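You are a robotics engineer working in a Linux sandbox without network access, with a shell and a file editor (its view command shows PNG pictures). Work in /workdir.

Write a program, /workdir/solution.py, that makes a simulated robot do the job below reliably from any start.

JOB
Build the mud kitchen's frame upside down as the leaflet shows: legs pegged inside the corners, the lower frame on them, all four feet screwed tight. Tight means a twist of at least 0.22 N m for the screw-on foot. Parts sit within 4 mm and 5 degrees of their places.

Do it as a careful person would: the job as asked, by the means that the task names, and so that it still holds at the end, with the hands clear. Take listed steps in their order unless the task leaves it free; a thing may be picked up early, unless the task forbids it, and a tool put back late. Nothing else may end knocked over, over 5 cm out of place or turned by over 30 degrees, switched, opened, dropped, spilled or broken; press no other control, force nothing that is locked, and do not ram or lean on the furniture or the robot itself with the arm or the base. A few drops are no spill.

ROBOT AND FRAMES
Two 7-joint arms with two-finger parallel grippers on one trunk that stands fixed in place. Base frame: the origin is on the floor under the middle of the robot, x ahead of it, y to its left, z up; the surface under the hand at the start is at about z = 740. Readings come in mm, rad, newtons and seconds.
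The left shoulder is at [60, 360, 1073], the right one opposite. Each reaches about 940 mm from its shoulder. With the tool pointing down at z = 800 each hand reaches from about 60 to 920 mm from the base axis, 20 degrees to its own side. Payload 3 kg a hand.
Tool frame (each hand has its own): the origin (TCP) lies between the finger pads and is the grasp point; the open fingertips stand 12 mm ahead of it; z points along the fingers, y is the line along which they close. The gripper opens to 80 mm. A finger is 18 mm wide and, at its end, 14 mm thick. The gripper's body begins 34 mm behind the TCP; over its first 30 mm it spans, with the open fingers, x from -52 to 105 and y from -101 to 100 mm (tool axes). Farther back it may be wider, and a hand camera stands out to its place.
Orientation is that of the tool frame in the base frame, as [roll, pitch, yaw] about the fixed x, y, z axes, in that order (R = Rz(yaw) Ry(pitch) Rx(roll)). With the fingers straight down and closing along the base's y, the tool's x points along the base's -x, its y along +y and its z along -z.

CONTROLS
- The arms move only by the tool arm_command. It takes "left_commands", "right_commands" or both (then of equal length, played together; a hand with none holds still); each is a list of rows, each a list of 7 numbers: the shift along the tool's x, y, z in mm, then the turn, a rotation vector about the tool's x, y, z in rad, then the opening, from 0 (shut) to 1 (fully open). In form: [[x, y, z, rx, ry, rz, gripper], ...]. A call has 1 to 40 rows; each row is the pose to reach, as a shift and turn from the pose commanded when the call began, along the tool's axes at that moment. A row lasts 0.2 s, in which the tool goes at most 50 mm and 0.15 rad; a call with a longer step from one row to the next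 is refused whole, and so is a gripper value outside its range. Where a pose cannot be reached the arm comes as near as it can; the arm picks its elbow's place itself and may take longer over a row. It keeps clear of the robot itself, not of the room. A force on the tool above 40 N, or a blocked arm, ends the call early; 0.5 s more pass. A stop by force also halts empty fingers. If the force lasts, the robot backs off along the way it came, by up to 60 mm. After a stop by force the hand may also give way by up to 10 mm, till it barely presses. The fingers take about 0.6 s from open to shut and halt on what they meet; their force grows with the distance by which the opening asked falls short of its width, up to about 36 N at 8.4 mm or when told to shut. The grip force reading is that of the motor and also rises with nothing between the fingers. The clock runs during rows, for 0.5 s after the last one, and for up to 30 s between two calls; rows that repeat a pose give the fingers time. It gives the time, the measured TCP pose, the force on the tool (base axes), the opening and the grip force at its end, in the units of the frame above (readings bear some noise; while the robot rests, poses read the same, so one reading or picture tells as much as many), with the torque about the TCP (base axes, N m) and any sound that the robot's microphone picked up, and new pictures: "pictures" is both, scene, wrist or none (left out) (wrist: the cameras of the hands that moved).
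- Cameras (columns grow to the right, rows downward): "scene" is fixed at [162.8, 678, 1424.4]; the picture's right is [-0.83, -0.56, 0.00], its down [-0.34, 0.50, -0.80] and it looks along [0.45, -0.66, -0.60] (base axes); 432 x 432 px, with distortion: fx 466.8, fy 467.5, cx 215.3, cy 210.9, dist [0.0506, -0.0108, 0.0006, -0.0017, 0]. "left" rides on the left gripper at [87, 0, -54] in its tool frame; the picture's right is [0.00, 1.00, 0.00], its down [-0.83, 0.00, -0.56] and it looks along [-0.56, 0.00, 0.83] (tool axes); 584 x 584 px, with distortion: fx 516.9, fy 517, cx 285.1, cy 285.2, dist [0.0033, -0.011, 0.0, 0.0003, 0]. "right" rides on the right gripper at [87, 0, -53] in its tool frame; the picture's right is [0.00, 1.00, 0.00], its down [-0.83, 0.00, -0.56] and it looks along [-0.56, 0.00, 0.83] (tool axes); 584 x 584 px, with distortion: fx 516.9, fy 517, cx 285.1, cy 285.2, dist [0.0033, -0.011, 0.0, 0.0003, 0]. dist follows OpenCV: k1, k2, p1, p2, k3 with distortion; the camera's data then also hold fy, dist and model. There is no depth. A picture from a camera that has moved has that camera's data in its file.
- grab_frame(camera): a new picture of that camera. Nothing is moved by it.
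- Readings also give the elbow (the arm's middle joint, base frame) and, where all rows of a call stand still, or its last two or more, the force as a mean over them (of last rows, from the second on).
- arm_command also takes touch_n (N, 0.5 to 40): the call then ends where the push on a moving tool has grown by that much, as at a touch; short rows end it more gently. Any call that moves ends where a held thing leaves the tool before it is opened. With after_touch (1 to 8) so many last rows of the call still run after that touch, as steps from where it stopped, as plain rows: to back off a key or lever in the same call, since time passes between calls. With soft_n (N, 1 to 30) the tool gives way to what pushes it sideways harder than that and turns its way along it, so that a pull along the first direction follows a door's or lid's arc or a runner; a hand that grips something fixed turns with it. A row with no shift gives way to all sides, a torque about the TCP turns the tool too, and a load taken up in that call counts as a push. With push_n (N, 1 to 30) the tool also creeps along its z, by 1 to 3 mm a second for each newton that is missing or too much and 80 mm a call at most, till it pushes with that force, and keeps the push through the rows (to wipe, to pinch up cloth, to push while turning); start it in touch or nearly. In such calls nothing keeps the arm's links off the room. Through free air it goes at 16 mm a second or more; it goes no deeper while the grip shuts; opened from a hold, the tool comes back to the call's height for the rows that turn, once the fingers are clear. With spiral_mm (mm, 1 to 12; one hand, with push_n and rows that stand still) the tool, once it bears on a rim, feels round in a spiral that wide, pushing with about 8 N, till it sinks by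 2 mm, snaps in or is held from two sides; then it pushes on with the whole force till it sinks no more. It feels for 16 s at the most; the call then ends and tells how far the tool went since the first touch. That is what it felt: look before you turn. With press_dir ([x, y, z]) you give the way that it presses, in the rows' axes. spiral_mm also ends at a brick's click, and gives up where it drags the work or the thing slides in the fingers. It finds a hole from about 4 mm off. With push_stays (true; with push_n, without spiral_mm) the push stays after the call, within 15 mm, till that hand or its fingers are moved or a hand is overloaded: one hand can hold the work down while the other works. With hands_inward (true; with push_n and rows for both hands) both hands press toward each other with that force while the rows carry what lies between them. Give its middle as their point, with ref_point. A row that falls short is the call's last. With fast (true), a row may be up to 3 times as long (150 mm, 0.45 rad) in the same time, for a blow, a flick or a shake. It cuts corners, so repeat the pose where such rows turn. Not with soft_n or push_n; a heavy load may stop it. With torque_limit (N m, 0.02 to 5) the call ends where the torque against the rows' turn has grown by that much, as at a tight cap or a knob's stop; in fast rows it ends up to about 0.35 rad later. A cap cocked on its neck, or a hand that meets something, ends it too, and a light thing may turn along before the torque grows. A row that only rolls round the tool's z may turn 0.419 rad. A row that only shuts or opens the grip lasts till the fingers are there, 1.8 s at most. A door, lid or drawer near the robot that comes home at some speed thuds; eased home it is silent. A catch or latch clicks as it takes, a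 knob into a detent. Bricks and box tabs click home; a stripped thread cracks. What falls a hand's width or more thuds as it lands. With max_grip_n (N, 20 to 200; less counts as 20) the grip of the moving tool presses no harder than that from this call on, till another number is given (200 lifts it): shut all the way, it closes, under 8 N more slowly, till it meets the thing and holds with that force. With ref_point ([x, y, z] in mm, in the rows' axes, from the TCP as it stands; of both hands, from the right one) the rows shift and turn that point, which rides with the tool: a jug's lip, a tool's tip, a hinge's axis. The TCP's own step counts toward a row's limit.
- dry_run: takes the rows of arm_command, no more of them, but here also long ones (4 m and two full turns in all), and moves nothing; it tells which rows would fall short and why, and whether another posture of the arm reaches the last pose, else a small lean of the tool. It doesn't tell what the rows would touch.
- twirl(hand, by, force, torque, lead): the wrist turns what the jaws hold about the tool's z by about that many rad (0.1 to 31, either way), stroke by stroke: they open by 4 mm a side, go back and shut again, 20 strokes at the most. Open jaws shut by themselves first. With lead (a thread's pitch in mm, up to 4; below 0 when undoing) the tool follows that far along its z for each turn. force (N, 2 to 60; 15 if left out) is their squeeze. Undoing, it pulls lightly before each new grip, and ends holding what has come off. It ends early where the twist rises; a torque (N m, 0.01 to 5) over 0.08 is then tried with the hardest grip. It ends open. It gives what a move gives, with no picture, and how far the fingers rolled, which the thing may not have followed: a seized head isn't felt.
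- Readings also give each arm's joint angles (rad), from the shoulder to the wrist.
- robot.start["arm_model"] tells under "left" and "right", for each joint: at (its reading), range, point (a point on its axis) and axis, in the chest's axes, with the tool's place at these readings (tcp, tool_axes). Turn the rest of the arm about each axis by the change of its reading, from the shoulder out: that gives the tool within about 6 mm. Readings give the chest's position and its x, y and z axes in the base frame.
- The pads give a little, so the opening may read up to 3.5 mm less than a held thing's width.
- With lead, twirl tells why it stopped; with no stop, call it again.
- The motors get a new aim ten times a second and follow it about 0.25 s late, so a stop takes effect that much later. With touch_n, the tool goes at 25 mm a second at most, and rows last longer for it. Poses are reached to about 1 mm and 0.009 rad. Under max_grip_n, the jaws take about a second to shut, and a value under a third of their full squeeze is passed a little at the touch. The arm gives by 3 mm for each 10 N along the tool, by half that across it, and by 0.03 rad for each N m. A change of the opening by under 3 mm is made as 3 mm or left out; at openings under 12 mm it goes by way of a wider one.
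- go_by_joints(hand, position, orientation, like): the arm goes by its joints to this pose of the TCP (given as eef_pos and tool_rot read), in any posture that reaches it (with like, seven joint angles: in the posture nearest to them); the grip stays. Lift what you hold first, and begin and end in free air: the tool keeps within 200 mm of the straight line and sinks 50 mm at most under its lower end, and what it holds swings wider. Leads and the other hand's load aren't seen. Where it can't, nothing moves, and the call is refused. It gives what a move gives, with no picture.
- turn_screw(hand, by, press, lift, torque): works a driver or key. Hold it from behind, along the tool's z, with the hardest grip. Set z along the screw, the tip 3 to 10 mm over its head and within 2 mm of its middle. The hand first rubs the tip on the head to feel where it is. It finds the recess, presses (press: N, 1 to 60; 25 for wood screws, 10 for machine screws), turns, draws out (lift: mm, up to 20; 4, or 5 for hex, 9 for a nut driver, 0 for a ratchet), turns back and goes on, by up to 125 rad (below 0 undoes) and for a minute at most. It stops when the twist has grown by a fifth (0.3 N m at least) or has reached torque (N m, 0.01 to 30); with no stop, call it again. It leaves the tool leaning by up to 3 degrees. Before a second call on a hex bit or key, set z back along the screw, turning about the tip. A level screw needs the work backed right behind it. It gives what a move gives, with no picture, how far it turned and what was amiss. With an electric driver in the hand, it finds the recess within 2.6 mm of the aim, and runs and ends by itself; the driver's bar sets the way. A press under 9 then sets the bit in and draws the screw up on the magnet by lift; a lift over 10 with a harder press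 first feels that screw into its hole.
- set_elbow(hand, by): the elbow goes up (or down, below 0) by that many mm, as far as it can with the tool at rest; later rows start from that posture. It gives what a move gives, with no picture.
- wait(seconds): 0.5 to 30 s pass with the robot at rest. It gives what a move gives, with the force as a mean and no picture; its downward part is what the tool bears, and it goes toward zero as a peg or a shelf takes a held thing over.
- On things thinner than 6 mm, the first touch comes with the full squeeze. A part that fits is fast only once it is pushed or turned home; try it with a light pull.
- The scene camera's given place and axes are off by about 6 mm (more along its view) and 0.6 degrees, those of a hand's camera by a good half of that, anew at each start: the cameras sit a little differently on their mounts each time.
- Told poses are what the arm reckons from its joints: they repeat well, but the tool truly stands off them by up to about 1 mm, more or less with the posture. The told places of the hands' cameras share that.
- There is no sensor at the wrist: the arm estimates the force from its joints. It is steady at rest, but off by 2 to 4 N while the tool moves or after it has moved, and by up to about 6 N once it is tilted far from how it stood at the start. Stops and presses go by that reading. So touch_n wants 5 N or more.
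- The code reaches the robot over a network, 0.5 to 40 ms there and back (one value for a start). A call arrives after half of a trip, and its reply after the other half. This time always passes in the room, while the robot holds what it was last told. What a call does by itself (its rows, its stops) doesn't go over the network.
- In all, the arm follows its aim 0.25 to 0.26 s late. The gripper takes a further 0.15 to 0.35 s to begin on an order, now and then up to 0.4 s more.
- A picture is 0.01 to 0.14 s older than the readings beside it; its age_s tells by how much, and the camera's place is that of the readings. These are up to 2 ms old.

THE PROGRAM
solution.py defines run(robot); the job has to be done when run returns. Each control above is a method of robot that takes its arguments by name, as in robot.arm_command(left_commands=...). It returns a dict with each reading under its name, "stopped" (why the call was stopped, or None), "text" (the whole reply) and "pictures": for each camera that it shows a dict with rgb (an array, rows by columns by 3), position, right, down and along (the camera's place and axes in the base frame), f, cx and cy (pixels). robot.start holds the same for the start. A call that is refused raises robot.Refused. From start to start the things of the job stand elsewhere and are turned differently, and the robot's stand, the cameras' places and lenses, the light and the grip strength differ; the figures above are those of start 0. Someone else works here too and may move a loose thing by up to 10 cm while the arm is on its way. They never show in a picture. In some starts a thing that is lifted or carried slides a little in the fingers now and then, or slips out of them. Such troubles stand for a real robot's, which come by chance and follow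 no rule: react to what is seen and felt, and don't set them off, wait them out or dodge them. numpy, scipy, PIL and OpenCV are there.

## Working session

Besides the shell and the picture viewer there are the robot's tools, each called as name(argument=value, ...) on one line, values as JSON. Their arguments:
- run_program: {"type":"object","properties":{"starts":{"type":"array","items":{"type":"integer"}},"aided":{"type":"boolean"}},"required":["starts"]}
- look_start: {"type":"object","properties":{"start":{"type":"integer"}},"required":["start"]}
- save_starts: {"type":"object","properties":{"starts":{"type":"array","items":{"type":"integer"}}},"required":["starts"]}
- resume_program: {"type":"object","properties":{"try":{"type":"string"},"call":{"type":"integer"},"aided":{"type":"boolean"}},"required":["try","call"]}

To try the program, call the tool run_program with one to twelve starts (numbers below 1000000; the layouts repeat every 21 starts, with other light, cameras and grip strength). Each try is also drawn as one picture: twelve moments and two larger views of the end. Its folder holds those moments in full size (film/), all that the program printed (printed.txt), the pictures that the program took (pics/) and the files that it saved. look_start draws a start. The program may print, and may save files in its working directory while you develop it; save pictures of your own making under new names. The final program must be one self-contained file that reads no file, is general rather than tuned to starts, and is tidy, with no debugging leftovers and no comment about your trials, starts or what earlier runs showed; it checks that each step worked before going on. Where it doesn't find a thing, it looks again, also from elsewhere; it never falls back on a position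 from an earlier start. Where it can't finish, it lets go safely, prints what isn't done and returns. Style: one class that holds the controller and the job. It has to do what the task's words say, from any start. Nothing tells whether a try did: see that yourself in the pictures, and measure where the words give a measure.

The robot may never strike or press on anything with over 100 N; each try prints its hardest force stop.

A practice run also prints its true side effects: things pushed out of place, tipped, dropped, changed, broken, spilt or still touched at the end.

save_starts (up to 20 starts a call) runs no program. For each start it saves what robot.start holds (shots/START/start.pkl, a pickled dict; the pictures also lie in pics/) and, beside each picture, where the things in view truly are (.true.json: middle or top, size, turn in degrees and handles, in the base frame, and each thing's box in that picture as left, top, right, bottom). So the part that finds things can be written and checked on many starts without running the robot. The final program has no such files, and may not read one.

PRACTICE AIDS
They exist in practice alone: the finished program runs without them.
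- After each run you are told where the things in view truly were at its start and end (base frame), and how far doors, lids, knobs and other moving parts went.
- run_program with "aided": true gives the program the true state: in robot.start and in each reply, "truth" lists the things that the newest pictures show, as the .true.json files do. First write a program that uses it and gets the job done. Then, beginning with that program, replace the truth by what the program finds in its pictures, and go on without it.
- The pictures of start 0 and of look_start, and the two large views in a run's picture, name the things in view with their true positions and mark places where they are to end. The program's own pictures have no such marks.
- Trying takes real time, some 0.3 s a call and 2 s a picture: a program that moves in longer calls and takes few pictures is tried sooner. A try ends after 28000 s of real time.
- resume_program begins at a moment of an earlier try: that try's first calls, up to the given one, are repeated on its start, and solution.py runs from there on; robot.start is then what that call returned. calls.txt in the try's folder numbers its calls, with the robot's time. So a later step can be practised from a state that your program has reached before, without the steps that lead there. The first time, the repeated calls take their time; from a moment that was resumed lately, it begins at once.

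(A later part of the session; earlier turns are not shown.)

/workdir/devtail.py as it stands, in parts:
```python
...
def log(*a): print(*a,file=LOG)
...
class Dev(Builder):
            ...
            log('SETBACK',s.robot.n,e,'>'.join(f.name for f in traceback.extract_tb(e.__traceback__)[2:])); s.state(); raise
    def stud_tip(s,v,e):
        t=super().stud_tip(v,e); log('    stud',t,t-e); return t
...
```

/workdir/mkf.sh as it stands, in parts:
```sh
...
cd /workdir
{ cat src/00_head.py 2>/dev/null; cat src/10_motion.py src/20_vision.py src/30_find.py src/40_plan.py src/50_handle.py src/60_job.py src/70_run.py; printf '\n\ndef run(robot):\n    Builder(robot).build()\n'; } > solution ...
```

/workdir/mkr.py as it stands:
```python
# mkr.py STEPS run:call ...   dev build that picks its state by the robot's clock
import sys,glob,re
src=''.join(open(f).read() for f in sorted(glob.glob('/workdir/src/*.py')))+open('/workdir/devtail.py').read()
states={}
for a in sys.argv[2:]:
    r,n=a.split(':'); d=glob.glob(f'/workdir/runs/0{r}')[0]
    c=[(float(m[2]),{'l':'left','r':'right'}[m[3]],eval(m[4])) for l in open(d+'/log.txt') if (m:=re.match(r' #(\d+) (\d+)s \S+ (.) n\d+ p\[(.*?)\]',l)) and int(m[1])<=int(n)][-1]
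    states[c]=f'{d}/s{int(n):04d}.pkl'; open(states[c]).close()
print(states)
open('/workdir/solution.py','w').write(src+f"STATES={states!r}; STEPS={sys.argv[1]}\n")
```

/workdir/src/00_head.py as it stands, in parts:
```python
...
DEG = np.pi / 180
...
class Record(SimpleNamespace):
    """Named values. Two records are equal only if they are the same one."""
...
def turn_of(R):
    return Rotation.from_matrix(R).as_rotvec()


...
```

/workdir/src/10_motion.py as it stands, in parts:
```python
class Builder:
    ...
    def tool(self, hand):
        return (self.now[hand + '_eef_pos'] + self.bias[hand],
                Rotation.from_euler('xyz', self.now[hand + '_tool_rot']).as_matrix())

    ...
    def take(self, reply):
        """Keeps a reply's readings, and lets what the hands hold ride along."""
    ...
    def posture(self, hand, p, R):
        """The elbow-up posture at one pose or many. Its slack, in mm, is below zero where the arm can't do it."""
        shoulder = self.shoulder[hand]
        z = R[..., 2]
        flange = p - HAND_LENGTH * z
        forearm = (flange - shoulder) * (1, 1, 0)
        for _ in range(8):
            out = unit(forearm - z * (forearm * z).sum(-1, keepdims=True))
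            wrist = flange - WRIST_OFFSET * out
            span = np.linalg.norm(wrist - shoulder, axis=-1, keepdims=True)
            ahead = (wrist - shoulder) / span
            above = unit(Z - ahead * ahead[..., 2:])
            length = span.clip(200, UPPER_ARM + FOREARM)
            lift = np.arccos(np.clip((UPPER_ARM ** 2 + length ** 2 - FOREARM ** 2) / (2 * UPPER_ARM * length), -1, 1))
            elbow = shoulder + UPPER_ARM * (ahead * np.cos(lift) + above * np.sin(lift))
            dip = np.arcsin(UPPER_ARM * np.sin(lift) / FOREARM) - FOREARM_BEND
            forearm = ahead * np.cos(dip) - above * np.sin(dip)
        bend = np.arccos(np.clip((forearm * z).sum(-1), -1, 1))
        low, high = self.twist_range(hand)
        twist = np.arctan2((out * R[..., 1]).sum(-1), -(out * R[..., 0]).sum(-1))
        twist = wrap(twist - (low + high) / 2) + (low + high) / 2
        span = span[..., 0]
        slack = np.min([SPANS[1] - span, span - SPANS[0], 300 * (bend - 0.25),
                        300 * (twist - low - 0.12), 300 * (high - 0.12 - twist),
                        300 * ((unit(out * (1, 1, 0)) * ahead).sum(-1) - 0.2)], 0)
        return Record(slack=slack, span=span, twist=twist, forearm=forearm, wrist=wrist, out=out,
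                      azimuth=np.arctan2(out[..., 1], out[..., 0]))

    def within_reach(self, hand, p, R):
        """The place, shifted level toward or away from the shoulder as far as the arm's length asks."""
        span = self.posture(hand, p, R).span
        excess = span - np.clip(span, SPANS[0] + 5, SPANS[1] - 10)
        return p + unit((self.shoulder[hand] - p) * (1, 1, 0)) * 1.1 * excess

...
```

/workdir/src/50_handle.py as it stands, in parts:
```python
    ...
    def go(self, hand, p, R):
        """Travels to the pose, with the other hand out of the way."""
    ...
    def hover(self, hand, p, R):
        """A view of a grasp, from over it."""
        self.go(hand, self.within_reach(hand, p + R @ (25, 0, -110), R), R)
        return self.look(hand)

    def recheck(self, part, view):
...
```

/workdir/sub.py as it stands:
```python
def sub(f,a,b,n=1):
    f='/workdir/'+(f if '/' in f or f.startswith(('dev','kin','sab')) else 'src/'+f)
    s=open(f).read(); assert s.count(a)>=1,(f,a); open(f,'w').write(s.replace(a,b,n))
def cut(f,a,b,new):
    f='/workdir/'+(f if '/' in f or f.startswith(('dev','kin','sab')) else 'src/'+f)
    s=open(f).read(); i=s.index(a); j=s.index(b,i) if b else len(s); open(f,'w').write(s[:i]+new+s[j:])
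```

```bash
cd /workdir && cat src/40_plan.py
```

```text
    # ---------------------------------------------------------------- choosing grasps and places

    def loose(self, kind=None):
        seated = [seat.part for seat in self.seats]
        return [part for part in self.parts if part.kind not in ('frame', 'leaflet') and part not in seated
                and kind in (None, part.kind)]

    def astray(self, part):
        """Whether the part lies otherwise than right way up on the bare table."""
        return part.R[2, 2] < (0.98 if part.kind == 'peg' else 0.999) or self.height(part) > 3

    def open_seats(self, kind):
        return [seat for seat in self.seats if seat.kind == kind and seat.part is None]

    def ease(self, hand, places, turns, opening, fixed, backs=(0, 45, 100)):
        """How comfortably the arm holds each pose and backs away from it: up to 30, below zero if it can't."""
        ease = np.full(len(places), 30.0)
        for back in backs[:2]:
            ease = np.minimum(ease, self.posture(hand, places - back * turns[:, :, 2], turns).slack)
        for back in backs:
            left = np.flatnonzero(ease > 0)
            if len(left):
                blocks = self.arm_blocks(hand, places[left] - back * turns[left, :, 2], turns[left], opening)
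                room = np.minimum(gaps(blocks, fixed, 20), self.headroom(blocks[:, 4:]) - 5)
                ease[left] = np.minimum(ease[left], 2 * room - 3)
        return ease

    def off_table(self, places, turns):
        """How far the tool must rise from each pose for its fingers to clear the table."""
        return (2.5 - self.headroom(blocks_at(hand_blocks(40)[:2], places, turns))).clip(0)

    @staticmethod
    def covered(part, fixed):
        """Whether one of the fixed blocks overhangs the part, so that lifting it would take that along."""
        blocks = blocks_at(SHAPES[part.kind].blocks, part.p + np.outer((0, 12, 28), Z), np.array([part.R] * 3))
        room = gaps(blocks, fixed, 5)
        return room.min() < min(room[0], 3) - 2

    def grasps(self, part, fixed, fitting, hands=HANDS):
        """The ways to take the part among the fixed blocks, best first. Each has the tool's pose in its frame."""
        table, ways = GRASPS[part.kind], []
        index = np.flatnonzero(table.fits & (not self.astray(part)) if fitting else (part.R @ table.R)[:, 2, 2] < -0.6)
        if not len(index) or self.covered(part, fixed):
            return ways
        places, turns = pose_in(part, table.p[index], table.R[index])
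        rise, tilts = self.off_table(places, turns), np.arccos(-turns[:, 2, 2].clip(-1, 1))
        places[:, 2] += rise
        for hand in hands:
            ease = np.where(rise < 9, self.ease(hand, places, turns, table.opening, fixed), -1)
            twist = self.posture(hand, places, turns).twist
            merit = ease - table.cost[index] - np.abs(twist) - 12 * tilts * (not fitting)
            for i in np.flatnonzero(ease > 0):
                failed = self.failures.count((part, hand, index[i]))
                ways.append(Record(hand=hand, p=(places[i] - part.p) @ part.R, R=table.R[index[i]], index=index[i],
                                   ease=ease[i], twist=twist[i], merit=merit[i] - 12 * failed, first=None))
        return sorted(ways, key=lambda way: -way.merit)

    def seat_ease(self, hand, seat, frame, grasps):
        """How comfortably the hand brings a part to its seat in a frame that stands so, for each of the grasps."""
        table = GRASPS[seat.kind]
        alike = (seat.R @ seat.alike)[:, None]
        places, turns = pose_in(frame, seat.p + (alike @ table.p[grasps, :, None])[..., 0], alike @ table.R[grasps])
        places, turns = places.reshape(-1, 3), turns.reshape(-1, 3, 3)
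        fixed = self.obstacles(parts=self.of_kind('leaflet'))
        ease = self.ease(hand, places, turns, table.opening, fixed, (0, 70))
        if seat.kind == 'peg':
            places = places - (PEG_SHAFT + 16) * frame.R @ seat.R[:, 0]
            ease = np.minimum(ease, self.ease(hand, places, turns, table.opening, fixed, (0, 70)) + 10)
        return ease.reshape(len(alike), -1).max(0)

    def frame_way(self, goal):
        """Frame poses along its way to the goal, lifted over the flat parts."""
        lift = FRAME_LIFT * Z
        places, turns = self.line((self.frame.p + lift, self.frame.R), (goal.p + lift, goal.R), 20.0)
        return np.vstack([self.frame.p + lift, places]), np.concatenate([self.frame.R[None], turns])

    def frame_sweep(self, goal):
        """The blocks that the frame fills on its way to the goal and there."""
        outer = blocks_of([SHAPES['frame'].bounds])
        there = blocks_at(outer, goal.p, goal.R)
        return there if goal is self.frame else np.concatenate([there, blocks_at(outer, *self.frame_way(goal))[:, 0]])

    def in_the_way(self, goal):
        """The loose parts that keep the frame from going to the goal."""
        if goal is self.frame:
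            return []
        sweep = self.frame_sweep(goal)
        return [part for part in self.loose() if gaps(self.obstacles(parts=[part])[None], sweep[:1])[0] < 12
                or part.kind == 'leg' and gaps(self.obstacles(parts=[part])[None], sweep)[0] < 18]

    def later_obstacles(self, part, frame):
        """What will stand about when the part's turn comes, with the frame standing so."""
        kinds = ORDER[ORDER.index(part.kind) + 1:] + ('leaflet',)
        others = [other for other in self.loose() + self.of_kind('leaflet') if other.kind in kinds]
        blocks = BUILT[:1] if part.kind == 'leg' else BUILT
        return np.concatenate([self.obstacles([part], others), blocks_at(blocks, frame.p, frame.R)])

    def shut_in(self, part):
        """Whether no hand could take the part in any way when its turn comes."""
        return not self.grasps(part, self.later_obstacles(part, self.work_pose), False)

    def pairings(self, kind, frame, later=False):
        """Shares out the loose parts of a kind among its open seats, as things stand now or will stand later.

        Each pair names the hands that reach the seat, and the best way to take the part for it, if there is one.
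        Where no hand reaches a seat in comfort, the better one has to make do.
        """
        parts, seats = self.loose(kind), self.open_seats(kind)
        fitting = np.flatnonzero(GRASPS[kind].fits)
        serves = {(seat, hand): self.seat_ease(hand, seat, frame, fitting) for seat in seats for hand in HANDS}
        for seat in seats:
            allowance = np.clip(9 - max(serves[seat, hand][0] for hand in HANDS), 0, 19)
            serves.update({(seat, hand): serves[seat, hand] + allowance for hand in HANDS})
        costs, pairs = np.zeros((len(parts), len(seats))), {}
        for i, part in enumerate(parts):
            ways = self.grasps(part, self.later_obstacles(part, frame) if later else self.obstacles([part]), True)
            for j, seat in enumerate(seats):
                merits = {way: way.merit + serves[seat, way.hand][way.index] for way in ways
                          if min(way.ease, serves[seat, way.hand][way.index]) > 4 * later}
                way = max(merits, key=merits.get, default=None)
                distance = np.linalg.norm(pose_in(frame, seat.p, seat.R)[0] - part.p)
                costs[i, j] = (distance / 100) ** 2 - merits.get(way, -200)
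                pairs[i, j] = Record(part=part, seat=seat, way=way,
                                     hands=[hand for hand in HANDS if serves[seat, hand][0] > 8])
        return [pairs[at] for at in zip(*linear_sum_assignment(costs))]

    def outlook(self):
        """The pairings of all loose parts, each as it will be when its turn comes."""
        return [pair for kind in ORDER for pair in self.pairings(kind, self.work_pose, later=True)]

    def work_poses(self):
        """The frame poses in which a hand reaches every seat, those with least to be moved first."""
        frame = self.frame
        yaw = heading(frame.R[:, 0])
        turns = [turn(Z * (yaw + wrap(to * DEG - yaw, np.pi))) for to in range(70, 111, 10)]
        goals = [frame] + [Record(kind='frame', p=np.array([x, y, TABLE]), R=R)
                           for x in range(520, 721, 20) for y in range(-160, 161, 20) for R in turns]
        rigid = self.obstacles(self.loose())
        stuck, costs = {part for part in self.loose() if not self.grasps(part, rigid, False)}, {}
        for goal in goals:
            footprint = pose_in(goal, SHAPES['frame'].bounds.corners, goal.R)[0]
            inside = depth_in([self.table_top], footprint).min()
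            if (goal is frame or inside > -45) and stuck.isdisjoint(blocking := self.in_the_way(goal)):
                costs[goal] = ((goal is not frame) * (1 + np.linalg.norm(goal.p[:2] - (600, 0)) / 100 + (inside < 10))
                               + len(blocking) + 0.4 * len(self.of_kind('leg', blocking)))
        for goal in sorted(costs, key=costs.get):
            if (all(any(self.seat_ease(hand, seat, goal, [0])[0] > 15 for hand in HANDS) for seat in self.seats)
                    and (goal is frame or self.frame_grasp(goal, self.loose()))):
                yield goal

    def choose_work_pose(self):
        """Settles where to build, by thinking some clearly different poses through."""
        costs = {}
        for goal in self.work_poses():
            if all(other is self.frame or np.abs(goal.p - other.p).max() > 25 or goal.R[0] @ other.R[0] < 0.98
                   for other in costs):
                costs[goal] = self.rehearse(goal)
                if len(costs) >= 4 and min(costs.values()) < 20 or len(costs) >= 25:
                    break
        if not costs:
            raise Setback('there is no room to build')
        self.work_pose, self.sited = min(costs, key=costs.get), True

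    def rehearse(self, goal):
        """How many moves it takes to get ready for building at the goal; 20 and more if that can't be done."""
        poses = {part: (part.p, part.R) for part in self.parts}
        self.work_pose, moves = goal, 0
        while moves < 15 and (plan := self.next_clearing()):
            plan.part.p, plan.part.R = plan.spot.p, plan.spot.R
            moves += 2 if plan.part is self.frame else 1
            if plan.part is self.frame:
                self.work_pose = self.frame
        moves += sum(20 if self.shut_in(pair.part) else 5 for pair in self.outlook() if not pair.way)
        moves += 100 * (self.work_pose is not self.frame)
        for part, pose in poses.items():
            part.p, part.R = pose
        return moves

    def next_clearing(self):
        """What to move next so that the frame stands at its work pose and all parts can be taken; None if nothing."""
        blocking, pairs = self.in_the_way(self.work_pose), self.outlook()
        awkward = sorted((pair for pair in pairs if pair.part in blocking or not pair.way),
                         key=lambda pair: pair.part not in blocking)
        plan = (first_of(self.parking(pair.part, pair.hands) for pair in awkward)
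                or first_of(self.making_room(pair.part, pairs) for pair in awkward)
                or first_of(self.parking(pair.part, hands=None) for pair in awkward
                            if pair.part in blocking or self.shut_in(pair.part)))
        if plan or blocking or self.work_pose is self.frame:
            return plan
        way = self.frame_grasp(self.work_pose)
        return way and Record(part=self.frame, way=way, spot=self.work_pose)

    def frame_grasp(self, goal, without=()):
        """A way to hold the frame's crossbar with which it can be carried to the goal, or None."""
        fixed = self.obstacles([self.frame, *without])
        places, turns = self.frame_way(goal)
        if gaps(blocks_at(BUILT[:1], places, turns), fixed).min() > 5:
            for way in self.grasps(self.frame, fixed, False):
                if self.ease(way.hand, places + turns @ way.p, turns @ way.R, 50, fixed, (-FRAME_LIFT, 0)).min() > 0:
                    return way
        return None

    def free_places(self, part, reserved):
        """Poses, right way up, clear of all else, of the frame's way and of the reserved blocks; nearest first."""
        model = SHAPES[part.kind]
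        spots = self.grid((360, 840), (-720, 720), TABLE - model.corners[:, 2].min(), 30).reshape(-1, 3)
        turns = turn(Z * np.arange(-180, 180, 30)[:, None] * DEG) @ turn(Z * heading(part.R[:, 0]))
        places, turns = np.repeat(spots, len(turns), 0), np.tile(turns, (len(spots), 1, 1))
        kept = depth_in([self.table_top], places[:, None] + model.bounds.corners @ turns.transpose(0, 2, 1)).min(1) > 20
        places, turns = places[kept], turns[kept]
        blocks = blocks_at(blocks_of([model.bounds]), places, turns)
        sweep = self.frame_sweep(self.work_pose)
        fixed = np.concatenate([self.obstacles([part, self.frame]), sweep if part.kind == 'leg' else sweep[:1],
                                self.frame_sweep(self.frame), reserved])
        room = gaps(blocks, fixed, 50)
        swing = np.linalg.norm(turn_of(turns @ part.R.T), axis=1)
        cost = np.linalg.norm(places - part.p, axis=1) + 40 * swing - 4 * room
        for pair in self.outlook() if part.kind == 'leg' else ():
            if pair.part.kind != 'leg' and not pair.way:
                cost += 6 * (220 - np.linalg.norm(places - pair.part.p, axis=1)).clip(0)
        order = np.argsort(cost)
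        order = order[room[order] > 16]
        return places[order], turns[order]

    def parking(self, part, hands, reserved=NOTHING):
        """A way to hold the part and a place to put it, from which one of the hands can fit it later; or None.

        With no hands named, any place will do from which it can be taken again.
        """
        ways = self.grasps(part, self.obstacles([part]), False)
        return self.setting_down(part, [way for way in ways if way.R[2, 2] < -0.6], hands, reserved)

    def retrieval(self, part, hands):
        """The plainest move that brings an awkward part nearer to being fitted by one of the hands; or None."""
        ways = self.grasps(part, self.obstacles([part]), False)
        if plan := self.parking(part, hands) or self.tipping(part, ways):
            return plan
        passes = self.handovers(part, ways)
        light = [other for other in self.loose() if other.kind != 'leg' or self.astray(other)]
        return (self.setting_down(part, passes, hands, NOTHING)
                or self.astray(part) and (self.parking(part, None) or self.setting_down(part, passes, None, NOTHING))
                or self.making_room(part, self.outlook()) or self.dragging(part, []) or self.dragging(part, light))

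    def tipping(self, part, ways):
        """For a foot that stands on its rim, a way to lean it so far that it settles right way up; or None."""
        if part.kind != 'foot' or abs(part.R[2, 2]) > 0.5:
            return None
        axis, middle = unit(np.cross(part.R[:, 2], Z)), pose_in(part, FOOT_HEIGHT / 2 * Z, UPRIGHT)[0]
        for lean, way in itertools.product((75, 60, 45), ways):
            R = turn(axis * lean * DEG) @ part.R
            spot = Record(kind='foot', p=middle - FOOT_HEIGHT / 2 * R[:, 2], R=R)
            spot.p[2] -= self.height(spot)
            spot.settled = Record(p=np.r_[spot.p[:2], TABLE], R=turn(axis * 90 * DEG) @ part.R)
            p, R = pose_in(spot, way.p[None], way.R[None])
            if self.ease(way.hand, p, R, GRASPS['foot'].opening, self.obstacles([part]))[0] > 0:
                return Record(part=part, way=way, spot=spot)
        return None

    def dragging(self, part, pushed):
        """A fingertip's press on a low part, and a spot where it can be taken to slide it to; or None.

        On its way it may shove the pushed parts along.
        """
        def handy(spot):
            return sum(way.ease > 8 for way in self.grasps(spot, firm, False)) >= 2

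        fixed, firm, body = self.obstacles([part]), self.obstacles([part] + pushed), LOOKS[part.kind][0][0].corners
        corners, sizes = pose_in(part, body, UPRIGHT)[0], np.ptp(body, axis=0)
        if corners[:, 2].max() > TABLE + 40 or handy(part):
            return None
        reach = part.R[:, sizes.argmax()] * (1, 1, 0) * max(sizes.max() / 2 - 20, 0)
        points = np.r_[corners.mean(0)[:2], corners[:, 2].max()] + np.outer((0, 0.5, -0.5, 1, -1), reach)
        turns = np.tile(PRESS_TURNS, (len(points), 1, 1))
        places = np.repeat(points, len(PRESS_TURNS), 0) - 12 * turns[:, :, 2] + 9 * np.abs(turns[:, 2, :1]) * Z
        presses = {hand: np.flatnonzero(self.ease(hand, places, turns, 0, fixed) > 0) for hand in HANDS}
        for length, direction in itertools.product(range(40, 280, 30), turn(Z * np.arange(18)[:, None] * 20 * DEG) @ X):
            shifts = np.outer(range(0, length + 1, 10), direction)
            spot = Record(kind=part.kind, p=part.p + shifts[-1], R=part.R)
            room = gaps(blocks_at(SHAPES[part.kind].blocks, part.p + shifts, np.array([part.R] * len(shifts))), firm)
            inside = depth_in([self.table_top], corners.mean(0) + shifts[-1])
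            if room.min() > min(room[0], 5) - 1 and inside > 70 and handy(spot):
                for hand, index in presses.items():
                    eases = [self.ease(hand, places[index] + by, turns[index], 0, fixed) for by in shifts[1::3]]
                    ease = np.min(eases, 0)
                    for i in index[ease > max(0, min(ease.max(initial=0) / 2, 15))]:
                        if (part, hand, -i) not in self.failures:
                            press = Record(hand=hand, p=(places[i] - part.p) @ part.R, R=part.R.T @ turns[i], index=-i)
                            return Record(part=part, way=None, press=press, spot=spot)
        return None

    def handovers(self, part, ways):
        """Ways for the other hand to take the part by its top from a hand that holds it up in one of these ways."""
        table, found = GRASPS[part.kind], []
        tops = np.flatnonzero(table.R[:, 2, 2] < -0.9)

        def swept(p, R, opening):
            blocks = [blocks_at(hand_blocks(opening), p - back * R[..., 2], R) for back in (0, 30, 60)]
            return np.concatenate(blocks, -3)

        for first in ways:
            if sum(way.first.hand == first.hand for way in found) < 3:
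                opening = round(self.grip_width(part, part.R @ first.R)) + 8
                apart = gaps(swept(table.p[tops], table.R[tops], table.opening), swept(first.p, first.R, opening), 15)
                if apart.max() > 4:
                    choices = tops[np.argsort(table.cost[tops] - apart)[:np.sum(apart > max(4, apart.max() - 4))]]
                    found += itertools.islice(self.meetings(part, first, choices[:24]), 1)
        return found

    def meetings(self, part, first, choices):
        """Poses in the air at which the other hand can take the part, with one of the chosen grasps; best first."""
        table, giver, taker = GRASPS[part.kind], first.hand, self.other(first.hand)
        slack = self.posture(giver, MEETING_PLACE, MEETING_TURNS).slack
        giving, slack = MEETING_TURNS[slack > 30], slack[slack > 30]
        turns = giving @ first.R.T
        places = MEETING_PLACE - turns @ first.p
        taking = turns[:, None] @ table.R[choices]
        grips = places[:, None] + table.p[choices] @ turns.transpose(0, 2, 1)
        posture = self.posture(taker, grips, taking)
        merit = (np.minimum(posture.slack, slack[:, None]).clip(max=120) - 2 * table.cost[choices]
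                 - 100 * np.maximum(taking[..., 2, 2], giving[:, None, 2, 2]) - 1000 * (posture.slack < 30))
        fixed = self.obstacles([part])
        for i, j in np.c_[np.unravel_index(np.argsort(-merit, None)[:20], merit.shape)]:
            moving = [self.arm_blocks(giver, MEETING_PLACE[None], giving[i, None], table.opening),
                      self.arm_blocks(taker, grips[i, j, None], taking[i, j, None], table.opening),
                      blocks_at(SHAPES[part.kind].blocks, places[i, None], turns[i, None])]
            if (posture.slack[i, j] > 30 and gaps(np.concatenate(moving, 1), fixed)[0] > 30
                    and gaps(moving[0][:, -5:], moving[1][0, -5:])[0] > 30):
                yield Record(hand=taker, p=table.p[choices[j]], R=table.R[choices[j]], twist=posture.twist[i, j],
                             merit=first.merit + merit[i, j] / 10, first=first, air=Record(p=places[i], R=turns[i]))

    def setting_down(self, part, ways, hands, reserved):
        """The best of the ways together with a spot on which it sets the part down right way up; or None."""
        if not ways:
            return None
        fixed, opening = self.obstacles([part]), GRASPS[part.kind].opening
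        places, turns = self.free_places(part, reserved)
        later, suits, plans = self.later_obstacles(part, self.work_pose), {}, {}
        for hand in HANDS:
            for way in [way for way in ways if way.hand == hand][:20]:
                tool_places, tool_turns = places + turns @ way.p, turns @ way.R
                posture = self.posture(hand, tool_places, tool_turns)
                near = np.flatnonzero((posture.slack > 20) & (np.abs(posture.twist - way.twist) < 2.5))
                near = near[self.off_table(tool_places[near], tool_turns[near]) < 3][:600] if len(near) else near
                for i in near[self.ease(hand, tool_places[near], tool_turns[near], opening, fixed) > 15][:150]:
                    spot = Record(kind=part.kind, p=places[i], R=turns[i])
                    if i not in suits:
                        retakes = self.grasps(spot, later, bool(hands), hands or HANDS)
                        suits[i] = any(retake.ease > 15 for retake in retakes)
                    if suits[i]:
                        plans[hand] = Record(part=part, way=way, spot=spot)
                        break
                if hand in plans:
                    break
        return min(plans.values(), key=lambda plan: np.linalg.norm(plan.spot.p - part.p) - 10 * plan.way.merit,
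                   default=None)

    def making_room(self, part, pairs):
        """How to put aside one of the fewest loose parts that keep the hands from this one; or None."""
        others = {other: self.obstacles(parts=[other]) for other in self.loose() if other is not part}
        covering, choices = [other for other, own in others.items() if self.covered(part, own)], []
        for way in self.grasps(part, self.obstacles(self.loose()), False)[:60]:
            p, R = pose_in(part, way.p, way.R)
            places = p - np.outer((0, 45, 100), R[:, 2])
            blocks = self.arm_blocks(way.hand, places, np.array([R] * 3), GRASPS[part.kind].opening)
            hindering = [other for other, own in others.items() if gaps(blocks, own).min() < 4 or other in covering]
            choices.append((hindering, np.concatenate(blocks)))
        hindering, room = min(choices, key=lambda choice: len(choice[0]), default=([], NOTHING))
        return first_of(self.parking(pair.part, pair.hands, room) for pair in pairs if pair.part in hindering)
```

```bash
cd /workdir && python3 - <<'E'
from sub import sub
sub('10_motion.py',"""        return Record(slack=slack, span=span, twist=twist, forearm=forearm, wrist=wrist, out=out,""",
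"""        return Record(slack=slack, span=span, twist=twist, elbow=elbow, forearm=forearm, wrist=wrist, out=out,""")
sub('10_motion.py',"""    def within_reach(self""",'''    def raise_elbow(self, hand):
        """Brings the arm back to the elbow-up posture, if the elbow has drifted aside."""
        if np.linalg.norm(self.posture(hand, *self.tool(hand)).elbow - self.now[hand + '_elbow']) > 40:
            self.take(self.robot.set_elbow(hand=hand, by=100))

    def within_reach(self''')
sub('50_handle.py',"""        self.go(hand, self.within_reach(hand, p + R @ (25, 0, -110), R), R)
""","""        self.go(hand, self.within_reach(hand, p + R @ (25, 0, -110), R), R)
        self.raise_elbow(hand)
""")
sub('devtail.py',"""    def stud_tip(s,v,e):""","""    def raise_elbow(s,h):
        a=np.array(s.now[h+'_elbow']); p0,R0=s.tool(h); super().raise_elbow(h); m=s.posture(h,*s.tool(h)).elbow
        log('   ELBOW',a-m,'->',np.array(s.now[h+'_elbow'])-m,'tool',s.tool(h)[0]-p0,turn_of(R0.T@s.tool(h)[1])/DEG,s.now['text'][:200].replace(chr(10),' ') if np.any(a!=s.now[h+'_elbow']) else '')
    def stud_tip(s,v,e):""")
E
python3 mkr.py 1 44_start80:617 44_start85:483
```

```text
{(978.0, 'right', (673.0, -191.9, 1116.9)): '/workdir/runs/044_start80/s0617.pkl', (738.0, 'right', (399.1, -600.6, 1198.9)): '/workdir/runs/044_start85/s0483.pkl'}
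```

resume_program(try="044_start80", call=617, aided=true)

```text
start 80: the program ran to its end; ended at 1101 s after 74 calls; force stops 0; side effects: none; picture: runs/045_start80/film.png
truly, at the start (base frame, mm): upturned top frame middle [650.0, -60.0, 773.0], turned -162.0 degrees; pine leg middle [785.0, 159.0, 839.0], turned 147.0 degrees; pine leg middle [729.0, -295.0, 839.0], turned 132.0 degrees; red locking peg middle [489.0, -331.0, 751.0], turned -5.0 degrees; pine leg middle [691.0, -623.0, 839.0], turned 92.0 degrees; red locking peg middle [550.0, -382.0, 751.0], turned -12.0 degrees; pine leg middle [636.0, 146.0, 839.0], turned -2.0 degrees; long lower rail middle [652.0, 401.0, 749.0], turned -170.0 degrees; short lower rail middle [557.0, 321.0, 749.0], turned -1.0 degrees; long lower rail middle [680.0, -573.0, 749.0], turned -1.0 degrees; short lower rail middle [536.0, -486.0, 749.0], turned 4.0 degrees; screw-on foot middle [635.0, 234.0, 750.0], turned 67.0 degrees; screw-on foot middle [641.0, -346.0, 750.0], turned -95.0 degrees; screw-on foot middle [551.0, -294.0, 750.0], turned 25.0 degrees; screw-on foot middle [782.0, 261.0, 750.0], turned 71.0 degrees
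truly, at the end (base frame, mm): upturned top frame middle [639.0, -41.0, 773.0], turned 109.0 degrees; pine leg middle [674.0, 128.0, 850.0], turned 107.0 degrees; red locking peg middle [501.0, 86.0, 780.0], turned 28.0 degrees; pine leg middle [772.0, -152.0, 850.0], turned 107.0 degrees; red locking peg middle [779.0, -169.0, 780.0], turned -170.0 degrees; pine leg middle [605.0, -210.0, 850.0], turned 107.0 degrees; red locking peg middle [612.0, -227.0, 780.0], turned -169.0 degrees; pine leg middle [507.0, 69.0, 850.0], turned -72.0 degrees; red locking peg middle [668.0, 145.0, 780.0], turned 29.0 degrees; long lower rail middle [724.0, -11.0, 929.0], turned -71.0 degrees; short lower rail middle [591.0, 99.0, 929.0], turned 20.0 degrees; long lower rail middle [556.0, -71.0, 929.0], turned 109.0 degrees; short lower rail middle [688.0, -181.0, 929.0], turned 20.0 degrees; screw-on foot middle [508.0, 69.0, 950.0], turned 175.0 degrees; screw-on foot middle [772.0, -152.0, 948.0], turned 74.0 degrees; screw-on foot middle [606.0, -210.0, 948.0], turned -147.0 degrees
seated 16 clock 1101 real 233
```

```bash
cd /workdir && grep -v "survey\|roll<\|   T " runs/045_start80/log.txt | cut -c1-330 | head -70
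```

```text
   LOOSE foot [635.04 233.44 740.2 ] up [-0. -0.  1.] q0.90
STATE 651
PICK foot left [635.04 233.44 740.2 ] tilt 0 ease 7
 #652 1033s go<hover l n13 p[618.3, 253.9, 864.9] F[0.3, 3.7, -0.3] w49.4 q[ 0.7  0.4 -0.5  2.1  0.3  0.7 -0.9]    
 #653 1034s raise_elbow<raise_elbow l n0 p[618.4, 254.4, 865.3] F[0.6, 2.4, -0.5] w49.4 q[ 0.4  0.4 -0.3  2.2  0.2  0.6 -0.8] {'by': 100}   
   ELBOW [-11.9  -61.03  -7.6 ] -> [ -5.9  -28.33  -1.6 ] tool [0.1 0.5 0.4] [ 0.   -0.06  0.  ] clock: 1033.9 left_eef_pos: [618.4, 254.4, 865.3] left_tool_rot: [-3.14, -0.004, 2.265] left_contact_force: [0.6, 2.4, -0.5] left_ft_torque: [-0.41, -0.03, 0.24] left_grip_width: 49.4 left_finger_forc
 #654 look l hover<pick<pick
    fit foot [636.29 232.98 740.2 ] d[ 1.25 -0.46  0.  ] r[-0.  0. -0.] q0.92 n72
 #655 1035s go<pick l n2 p[636.0, 233.2, 794.8] F[-0.6, 2.5, -0.3] w49.4 q[ 0.4  0.6 -0.2  2.1  0.2  0.5 -0.8]    
 #656 1037s pick<pick l n1 p[635.5, 233.4, 776.6] F[-0.1, 1.7, -0.4] w49.4 q[ 0.4  0.6 -0.2  2.   0.2  0.5 -0.8]    
 #657 1038s pick<pick l n3 p[635.9, 233.4, 755.0] F[0.7, 2.2, -0.2] w49.4 q[ 0.4  0.7 -0.2  2.   0.2  0.5 -0.8] {'touch_n': 12}   
 #658 1040s set_jaws<pick l n1 p[635.9, 233.5, 755.0] F[0.0, 2.4, 0.0] w32.3 q[ 0.4  0.7 -0.2  2.   0.2  0.5 -0.8] {'max_grip_n': 200}   
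 #659 1041s pick<pick l n3 p[636.0, 233.9, 786.7] F[0.4, 2.1, -1.5] w32.3 q[ 0.4  0.6 -0.2  2.   0.2  0.5 -0.8]    
 #660 look l check_load<pick<pick
    fit foot [637.18 232.76 771.91] d[ 0.82 -0.6   0.01] r[-0. -0.  0.] q1.00 n24
    fit foot [636.86 233.43 772.57] d[0.5  0.07 0.67] r[-0.01 -0.11 -0.02] q1.00 n22
 #661 1045s go<bring l n18 p[539.9, 98.0, 985.3] F[0.4, 2.7, -2.0] w32.3 q[ 0.7  0.1 -0.2  2.2  0.   0.9  1.2]    
 #662 look l check_load<bring<fit_foot
    fit foot [540.24  98.52 970.52] d[-0.35  0.22  0.01] r[ 0. -0.  0.] q1.00 n24
    fit foot [539.83  98.35 970.91] d[-0.76  0.04  0.4 ] r[ 0.21 -0.08  0.  ] q1.00 n22
    stud [507.8   69.35 948.48] [1.5 0.  0. ]
 #663 1046s carry<catches l n2 p[507.8, 68.9, 975.9] F[0.9, 3.8, -0.5] w32.3 q[ 0.7  0.1 -0.2  2.2  0.   0.8  1.3]    
 #665 1048s carry<catches l n1 p[508.5, 69.4, 966.5] F[-0.2, 2.2, -1.2] w32.3 q[ 0.8  0.1 -0.2  2.2  0.   0.8  1.9]    
 #666 1049s carry<catches l n8 p[508.3, 68.9, 960.5] F[-0.4, 2.9, -0.1] w32.3 q[ 0.8  0.1 -0.2  2.2  0.   0.8  1.9] {'touch_n': 5}  STOP row 5 (left hand): F changed by as much as was asked; the commanded pose now lies on the row's line, as far al 
 #667 1050s catches<<genexpr> l n1 p[508.3, 68.9, 960.4] F[-0.9, 3.3, 2.3] w32.3 q[ 0.8  0.1 -0.2  2.2  0.   0.8  1.9]    
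 #669 1054s resists_pull<catches l n4 p[507.8, 68.9, 962.9] F[2.3, 0.3, -12.5] w32.3 q[ 0.4  0.1  0.2  2.2 -0.   0.8 -3.3]    
 #670 1056s resists_pull<catches l n3 p[508.5, 68.8, 959.8] F[0.0, 3.0, -2.4] w32.3 q[ 0.4  0.1  0.2  2.2 -0.   0.8 -3.3]    
 #671 1057s set_jaws<fit_foot l n1 p[508.5, 68.7, 959.9] F[0.4, 2.2, -0.8] w45.3 q[ 0.4  0.1  0.2  2.2 -0.   0.8 -3.3]    
 #673 1061s set_jaws<grip_foot l n1 p[508.0, 69.0, 959.7] F[0.3, 2.4, 0.0] w33.4 q[ 0.7  0.1 -0.2  2.2  0.   0.8  1.9] {'max_grip_n': 20}   
 #675 1065s set_jaws<fit_foot l n1 p[507.9, 68.8, 958.7] F[-0.7, 1.3, -0.2] w45.4 q[ 0.4  0.1  0.2  2.2 -0.   0.8 -3.4]    
 #677 1070s set_jaws<grip_foot l n1 p[508.2, 68.7, 958.8] F[-1.0, 2.3, -0.6] w33.3 q[ 0.7  0.1 -0.2  2.2  0.   0.8  1.9] {'max_grip_n': 20}   
 #679 1074s set_jaws<fit_foot l n1 p[508.1, 69.5, 957.8] F[0.4, 2.0, -1.2] w45.1 q[ 0.4  0.1  0.2  2.2 -0.   0.8 -3.4]    
 #681 1079s set_jaws<grip_foot l n1 p[508.5, 68.8, 957.6] F[-0.6, 3.1, -1.1] w32.8 q[ 0.7  0.1 -0.2  2.2  0.   0.8  1.9] {'max_grip_n': 20}   
 #683 1083s set_jaws<fit_foot l n1 p[507.6, 68.8, 956.7] F[-1.0, 2.8, -0.1] w44.6 q[ 0.4  0.1  0.2  2.2 -0.   0.8 -3.4]    
 #685 1088s set_jaws<grip_foot l n1 p[508.1, 68.8, 955.8] F[0.2, 2.6, -0.6] w32.8 q[ 0.7  0.1 -0.1  2.2  0.   0.8  1.9] {'max_grip_n': 20}   
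 #687 1092s set_jaws<fit_foot l n1 p[507.8, 68.7, 954.8] F[0.3, 3.5, -0.6] w44.8 q[ 0.5  0.1  0.1  2.2 -0.   0.8 -3.4]    
 #689 1096s set_jaws<grip_foot l n1 p[507.8, 69.2, 955.1] F[-1.0, 2.2, -1.4] w33.4 q[ 0.7  0.1 -0.1  2.2  0.   0.8  1.9] {'max_grip_n': 20}   
 #691 1101s set_jaws<fit_foot l n1 p[507.7, 69.0, 954.3] F[-0.7, 2.9, -0.6] w45.4 q[ 0.4  0.1  0.2  2.2 -0.   0.8 -3.4]    
STATE 691
STATE 691
```

resume_program(try="044_start85", call=483, aided=true)

```text
start 85: the program ran to its end; ended at 854 s after 76 calls; force stops 0; side effects: none; picture: runs/046_start85/film.png
truly, at the start (base frame, mm): upturned top frame middle [750.0, -12.0, 773.0], turned 0.0 degrees; pine leg middle [688.0, 146.0, 839.0], turned 56.0 degrees; red locking peg middle [570.0, 377.0, 751.0], turned -38.0 degrees; pine leg middle [783.0, -271.0, 839.0], turned -88.0 degrees; red locking peg middle [557.0, -210.0, 751.0], turned -25.0 degrees; pine leg middle [757.0, -197.0, 839.0], turned -36.0 degrees; red locking peg middle [652.0, -240.0, 751.0], turned -2.0 degrees; pine leg middle [716.0, 277.0, 839.0], turned -89.0 degrees; red locking peg middle [582.0, 250.0, 751.0], turned -20.0 degrees; long lower rail middle [943.0, 415.0, 749.0], turned -140.0 degrees; short lower rail middle [843.0, 170.0, 749.0], turned -2.0 degrees; long lower rail middle [700.0, -445.0, 749.0], turned -155.0 degrees; short lower rail middle [665.0, -322.0, 749.0], turned 1.0 degrees; screw-on foot middle [688.0, 346.0, 750.0], turned -96.0 degrees; screw-on foot middle [835.0, -191.0, 750.0], turned 105.0 degrees; screw-on foot middle [520.0, -109.0, 750.0], turned 148.0 degrees
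truly, at the end (base frame, mm): upturned top frame middle [641.0, 17.0, 773.0], turned -71.0 degrees; pine leg middle [676.0, 186.0, 849.0], turned 109.0 degrees; red locking peg middle [669.0, 203.0, 780.0], turned -169.0 degrees; pine leg middle [774.0, -94.0, 849.0], turned -71.0 degrees; red locking peg middle [612.0, -169.0, 780.0], turned 28.0 degrees; pine leg middle [606.0, -152.0, 849.0], turned 109.0 degrees; red locking peg middle [779.0, -110.0, 780.0], turned 28.0 degrees; pine leg middle [508.0, 128.0, 849.0], turned -71.0 degrees; red locking peg middle [502.0, 145.0, 780.0], turned -170.0 degrees; long lower rail middle [877.0, 488.0, 749.0], turned -109.0 degrees; short lower rail middle [751.0, 449.0, 749.0], turned 88.0 degrees; short lower rail middle [665.0, -322.0, 749.0], turned 1.0 degrees; screw-on foot middle [688.0, 346.0, 750.0], turned -96.0 degrees; screw-on foot middle [720.0, -540.0, 750.0], turned 104.0 degrees; screw-on foot middle [570.0, -420.0, 750.0], turned 118.0 degrees; screw-on foot middle [631.0, 334.0, 750.0], turned -82.0 degrees
setback: the fingers met something on the way to the long rail
seated 9 clock 854 real 120
```

```bash
cd /workdir && grep -v "survey\|roll<\|   T " runs/046_start85/log.txt | cut -c1-300 | head -50
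```

```text
   LOOSE long rail [841.94 449.62 748.96] up [ 0. -0.  1.] q0.78
   LOOSE short rail [ 665.55 -322.91  749.29] up [-0. -0.  1.] q0.89
   LOOSE short rail [750.96 450.05 749.04] up [ 0. -0.  1.] q0.72
   LOOSE foot [ 570.61 -421.04  740.11] up [0. 0. 1.] q0.85
   LOOSE foot [ 721.46 -540.96  740.09] up [-0. -0.  1.] q0.88
   LOOSE foot [688.24 345.57 740.23] up [-0. -0.  1.] q0.81
   LOOSE foot [631.16 333.36 740.05] up [-0. -0.  1.] q0.80
STATE 515
 #516 791s look_at<fit_next l n15 p[725.8, 96.4, 1133.7] F[1.3, -1.1, -1.3] w79.7 q[ 0.5  0.6 -0.1  1.  -0.1  1.6 -1.2]    
 #517 look l look_at<fit_next<next_step
    fit frame [640.59  17.67 739.87] d[-0.79  0.72 -0.01] r[-0.   -0.    0.01] q0.88 n266
PICK long rail left [841.94 449.62 748.96] tilt 0 ease 9
 #518 796s go<hover l n22 p[804.3, 342.4, 864.0] F[0.8, -1.9, -2.4] w41.6 q[ 0.4  0.9 -0.5  1.3  0.5  1.   1. ]    
 #519 797s raise_elbow<raise_elbow l n0 p[803.5, 341.8, 863.9] F[1.4, 0.0, 0.8] w41.6 q[ 0.3  0.9 -0.4  1.3  0.4  1.   1.1] {'by': 100}   
   ELBOW [ -1.69 -64.55 -15.94] -> [ -1.49 -52.75  -9.64] tool [-0.8 -0.6 -0.1] [-0.06  0.    0.  ] clock: 797.3 left_eef_pos: [803.5, 341.8, 863.9] left_tool_rot: [-3.141, 0.0, -1.929] left_contact_force: [1.4, 0.0, 0.8] left_ft_torque: [-0.05, 0.1, -0.17] left_grip_width: 41.6 left_finger_force: 0
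 #520 look l hover<pick<pick
    fit long rail [841.19 448.61 748.96] d[-0.76 -1.   -0.  ] r[-0. -0.  0.] q1.00 n180
 #521 799s go<pick l n2 p[811.6, 366.3, 794.1] F[0.3, -0.4, -0.1] w41.6 q[ 0.2  1.  -0.4  1.2  0.4  1.   1. ]    
 #522 800s pick<pick l n1 p[811.2, 367.2, 775.4] F[0.4, -1.5, -1.2] w41.6 q[ 0.2  1.1 -0.4  1.2  0.4  0.9  1. ]    
 #523 801s pick<pick l n3 p[811.9, 366.7, 769.8] F[1.1, -3.3, 1.8] w41.6 q[ 0.2  1.1 -0.4  1.2  0.4  0.9  1. ] {'touch_n': 12}  STOP row 3 (left hand): F changed by as much as was asked; the commanded pose now lies on the row's line, as far al 
SETBACK 523 the fingers met something on the way to the long rail fit_next>pick>pick
STATE 523
 #524 802s set_jaws<free_hands l n1 p[811.1, 367.5, 769.9] F[1.8, -3.2, 0.6] w53.7 q[ 0.2  1.1 -0.4  1.2  0.4  0.9  1. ]    
 #525 803s free_hands<build l n2 p[810.9, 366.8, 808.7] F[2.7, -1.0, 0.8] w53.7 q[ 0.2  1.  -0.4  1.2  0.4  1.   1. ]    
 #526 805s free_hands<build l n6 p[811.6, 366.1, 1040.6] F[1.8, -1.4, -1.1] w53.7 q[ 0.3  0.8 -0.4  1.1  0.3  1.4  1.1]    
   LOOSE short rail [ 665.2  -322.81  749.4 ] up [-0. -0.  1.] q0.83
   LOOSE short rail [750.55 449.37 748.98] up [ 0. -0.  1.] q0.72
   LOOSE foot [ 570.16 -420.86  740.18] up [-0.  0.  1.] q0.73
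   LOOSE foot [ 720.82 -540.6   740.12] up [-0. -0.  1.] q0.70
   LOOSE foot [687.8  345.34 740.24] up [-0. -0.  1.] q0.86
   LOOSE foot [630.59 333.07 740.06] up [-0. -0.  1.] q0.79
   LOOSE long rail [876.26 488.6  748.92] up [ 0. -0.  1.] q0.66
STATE 559
STATE 559
```

View /workdir/runs/046_start85/film.png

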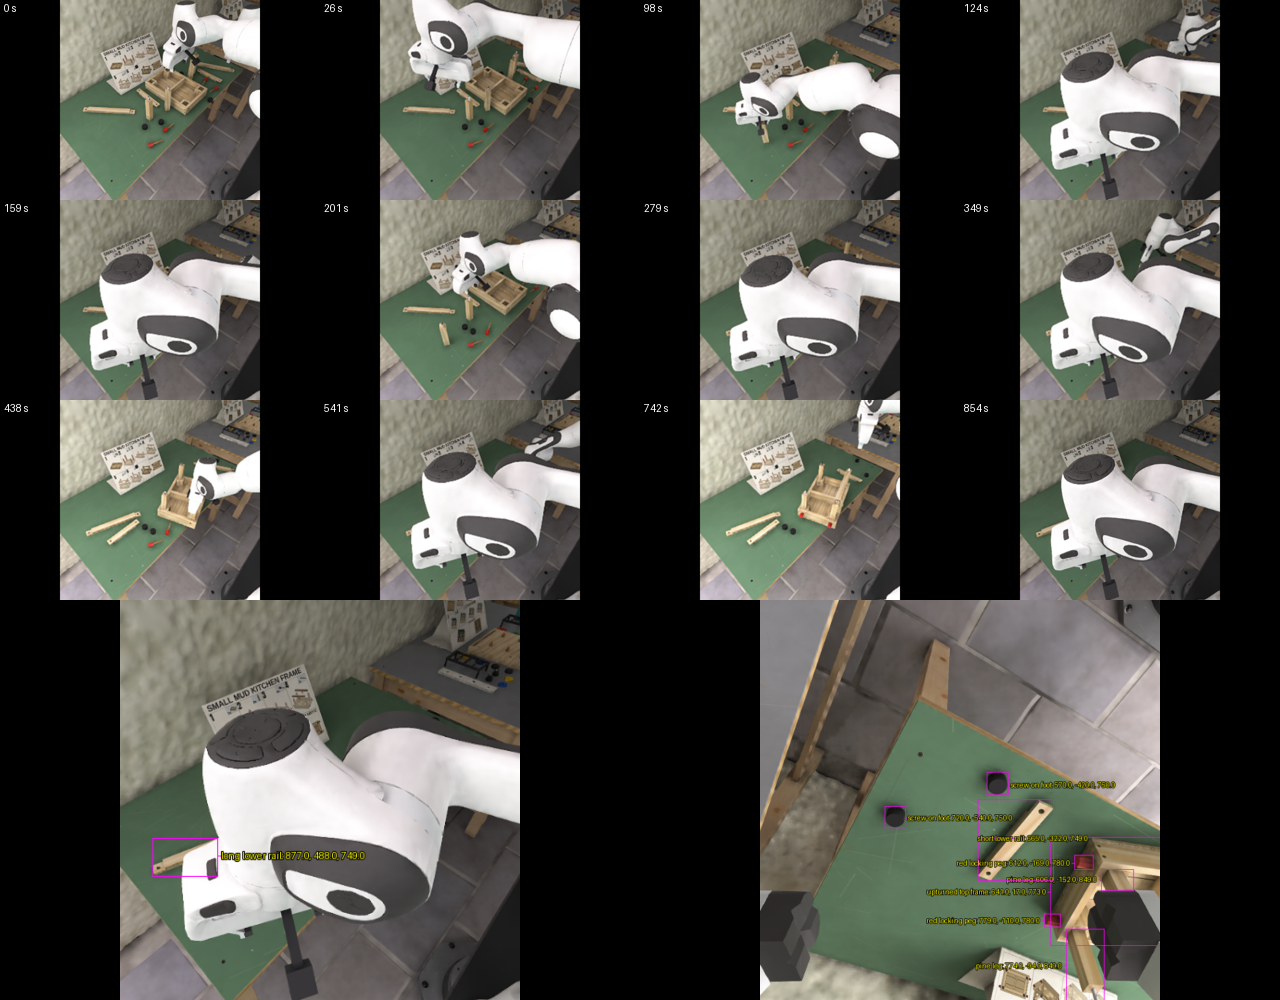

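```bash
cd /workdir && cat > solution.py <<'E'
import numpy as np
def run(robot):
    r=robot.start
    print(r['left_elbow'],r['left_joint angles'])
    for by in (300,300,100,30,1000):
        try:
            r=robot.set_elbow(hand='left',by=by)
            print(by,r['clock'],r['left_elbow'],r['left_joint angles'],r['left_eef_pos'],r['stopped'],[k for k in r if not k.startswith(('left','right'))])
        except robot.Refused as e: print(by,e)
    print(r['text'][-400:])
E
```

```text
(no output)
```

resume_program(try="044_start80", call=621, aided=true)

```text
start 80: the program ran to its end; ended at 992 s after 5 calls; force stops 0; side effects: none; picture: runs/047_start80/film.png
truly, at the start (base frame, mm): upturned top frame middle [650.0, -60.0, 773.0], turned -162.0 degrees; pine leg middle [785.0, 159.0, 839.0], turned 147.0 degrees; pine leg middle [729.0, -295.0, 839.0], turned 132.0 degrees; red locking peg middle [489.0, -331.0, 751.0], turned -5.0 degrees; pine leg middle [691.0, -623.0, 839.0], turned 92.0 degrees; red locking peg middle [550.0, -382.0, 751.0], turned -12.0 degrees; pine leg middle [636.0, 146.0, 839.0], turned -2.0 degrees; long lower rail middle [652.0, 401.0, 749.0], turned -170.0 degrees; short lower rail middle [557.0, 321.0, 749.0], turned -1.0 degrees; long lower rail middle [680.0, -573.0, 749.0], turned -1.0 degrees; short lower rail middle [536.0, -486.0, 749.0], turned 4.0 degrees; screw-on foot middle [635.0, 234.0, 750.0], turned 67.0 degrees; screw-on foot middle [641.0, -346.0, 750.0], turned -95.0 degrees; screw-on foot middle [551.0, -294.0, 750.0], turned 25.0 degrees; screw-on foot middle [782.0, 261.0, 750.0], turned 71.0 degrees
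truly, at the end (base frame, mm): upturned top frame middle [640.0, -42.0, 773.0], turned 109.0 degrees; pine leg middle [674.0, 128.0, 850.0], turned 107.0 degrees; red locking peg middle [502.0, 86.0, 780.0], turned 28.0 degrees; pine leg middle [773.0, -152.0, 850.0], turned 107.0 degrees; red locking peg middle [779.0, -170.0, 780.0], turned -169.0 degrees; pine leg middle [606.0, -211.0, 850.0], turned 107.0 degrees; red locking peg middle [612.0, -228.0, 780.0], turned -169.0 degrees; pine leg middle [508.0, 69.0, 850.0], turned -70.0 degrees; red locking peg middle [668.0, 144.0, 780.0], turned 29.0 degrees; long lower rail middle [724.0, -11.0, 929.0], turned -70.0 degrees; short lower rail middle [591.0, 98.0, 929.0], turned 20.0 degrees; long lower rail middle [557.0, -72.0, 929.0], turned 109.0 degrees; short lower rail middle [689.0, -182.0, 929.0], turned 20.0 degrees; screw-on foot middle [635.0, 234.0, 750.0], turned 67.0 degrees; screw-on foot middle [773.0, -152.0, 948.0], turned 74.0 degrees; screw-on foot middle [606.0, -211.0, 948.0], turned -147.0 degrees
[232.0, 245.0, 1325.8] [0.833, 0.466, -0.646, 2.135, 0.442, 0.682, -0.993]
300 989.4 [236.0, 262.9, 1330.0] [0.71, 0.429, -0.52, 2.14, 0.347, 0.656, -0.932] [619.1, 253.5, 865.4] None ['stopped', 'text', 'clock', 'chest position', 'chest axes', 'truth', 'pictures']
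300 990.5 [242.8, 294.7, 1336.0] [0.452, 0.386, -0.26, 2.149, 0.168, 0.63, -0.808] [618.9, 253.6, 865.2] None ['stopped', 'text', 'clock', 'chest position', 'chest axes', 'truth', 'pictures']
100 991.3 [242.8, 294.7, 1336.0] [0.452, 0.386, -0.262, 2.149, 0.168, 0.63, -0.81] [618.9, 253.5, 865.2] None ['stopped', 'text', 'clock', 'chest position', 'chest axes', 'truth', 'pictures']
30 992.1 [242.8, 294.7, 1336.0] [0.452, 0.386, -0.262, 2.149, 0.168, 0.63, -0.81] [618.9, 253.5, 865.2] None ['stopped', 'text', 'clock', 'chest position', 'chest axes', 'truth', 'pictures']
1000 1000 is not a number from -400 to 400
pos: [399.0, -601.4, 1198.8]
right_tool_rot: [-3.14, 0.004, -2.616]
right_contact_force: [1.5, -0.7, 0.4]
right_ft_torque: [0.04, 0.21, 0.17]
right_grip_width: 80.0
right_finger_force: 0.1
right_joint angles: [-0.009, -0.527, -0.483, 2.199, -0.236, 1.419, -0.923]
right_elbow: [-36.1, -397.1, 1383.0]
chest position: [0.0, -0.1, 1072.8]
chest axes: [[1.0, 0.0, 0.0], [0.0, 1.0, 0.0], [0.0, 0.0, 1.0]]
```

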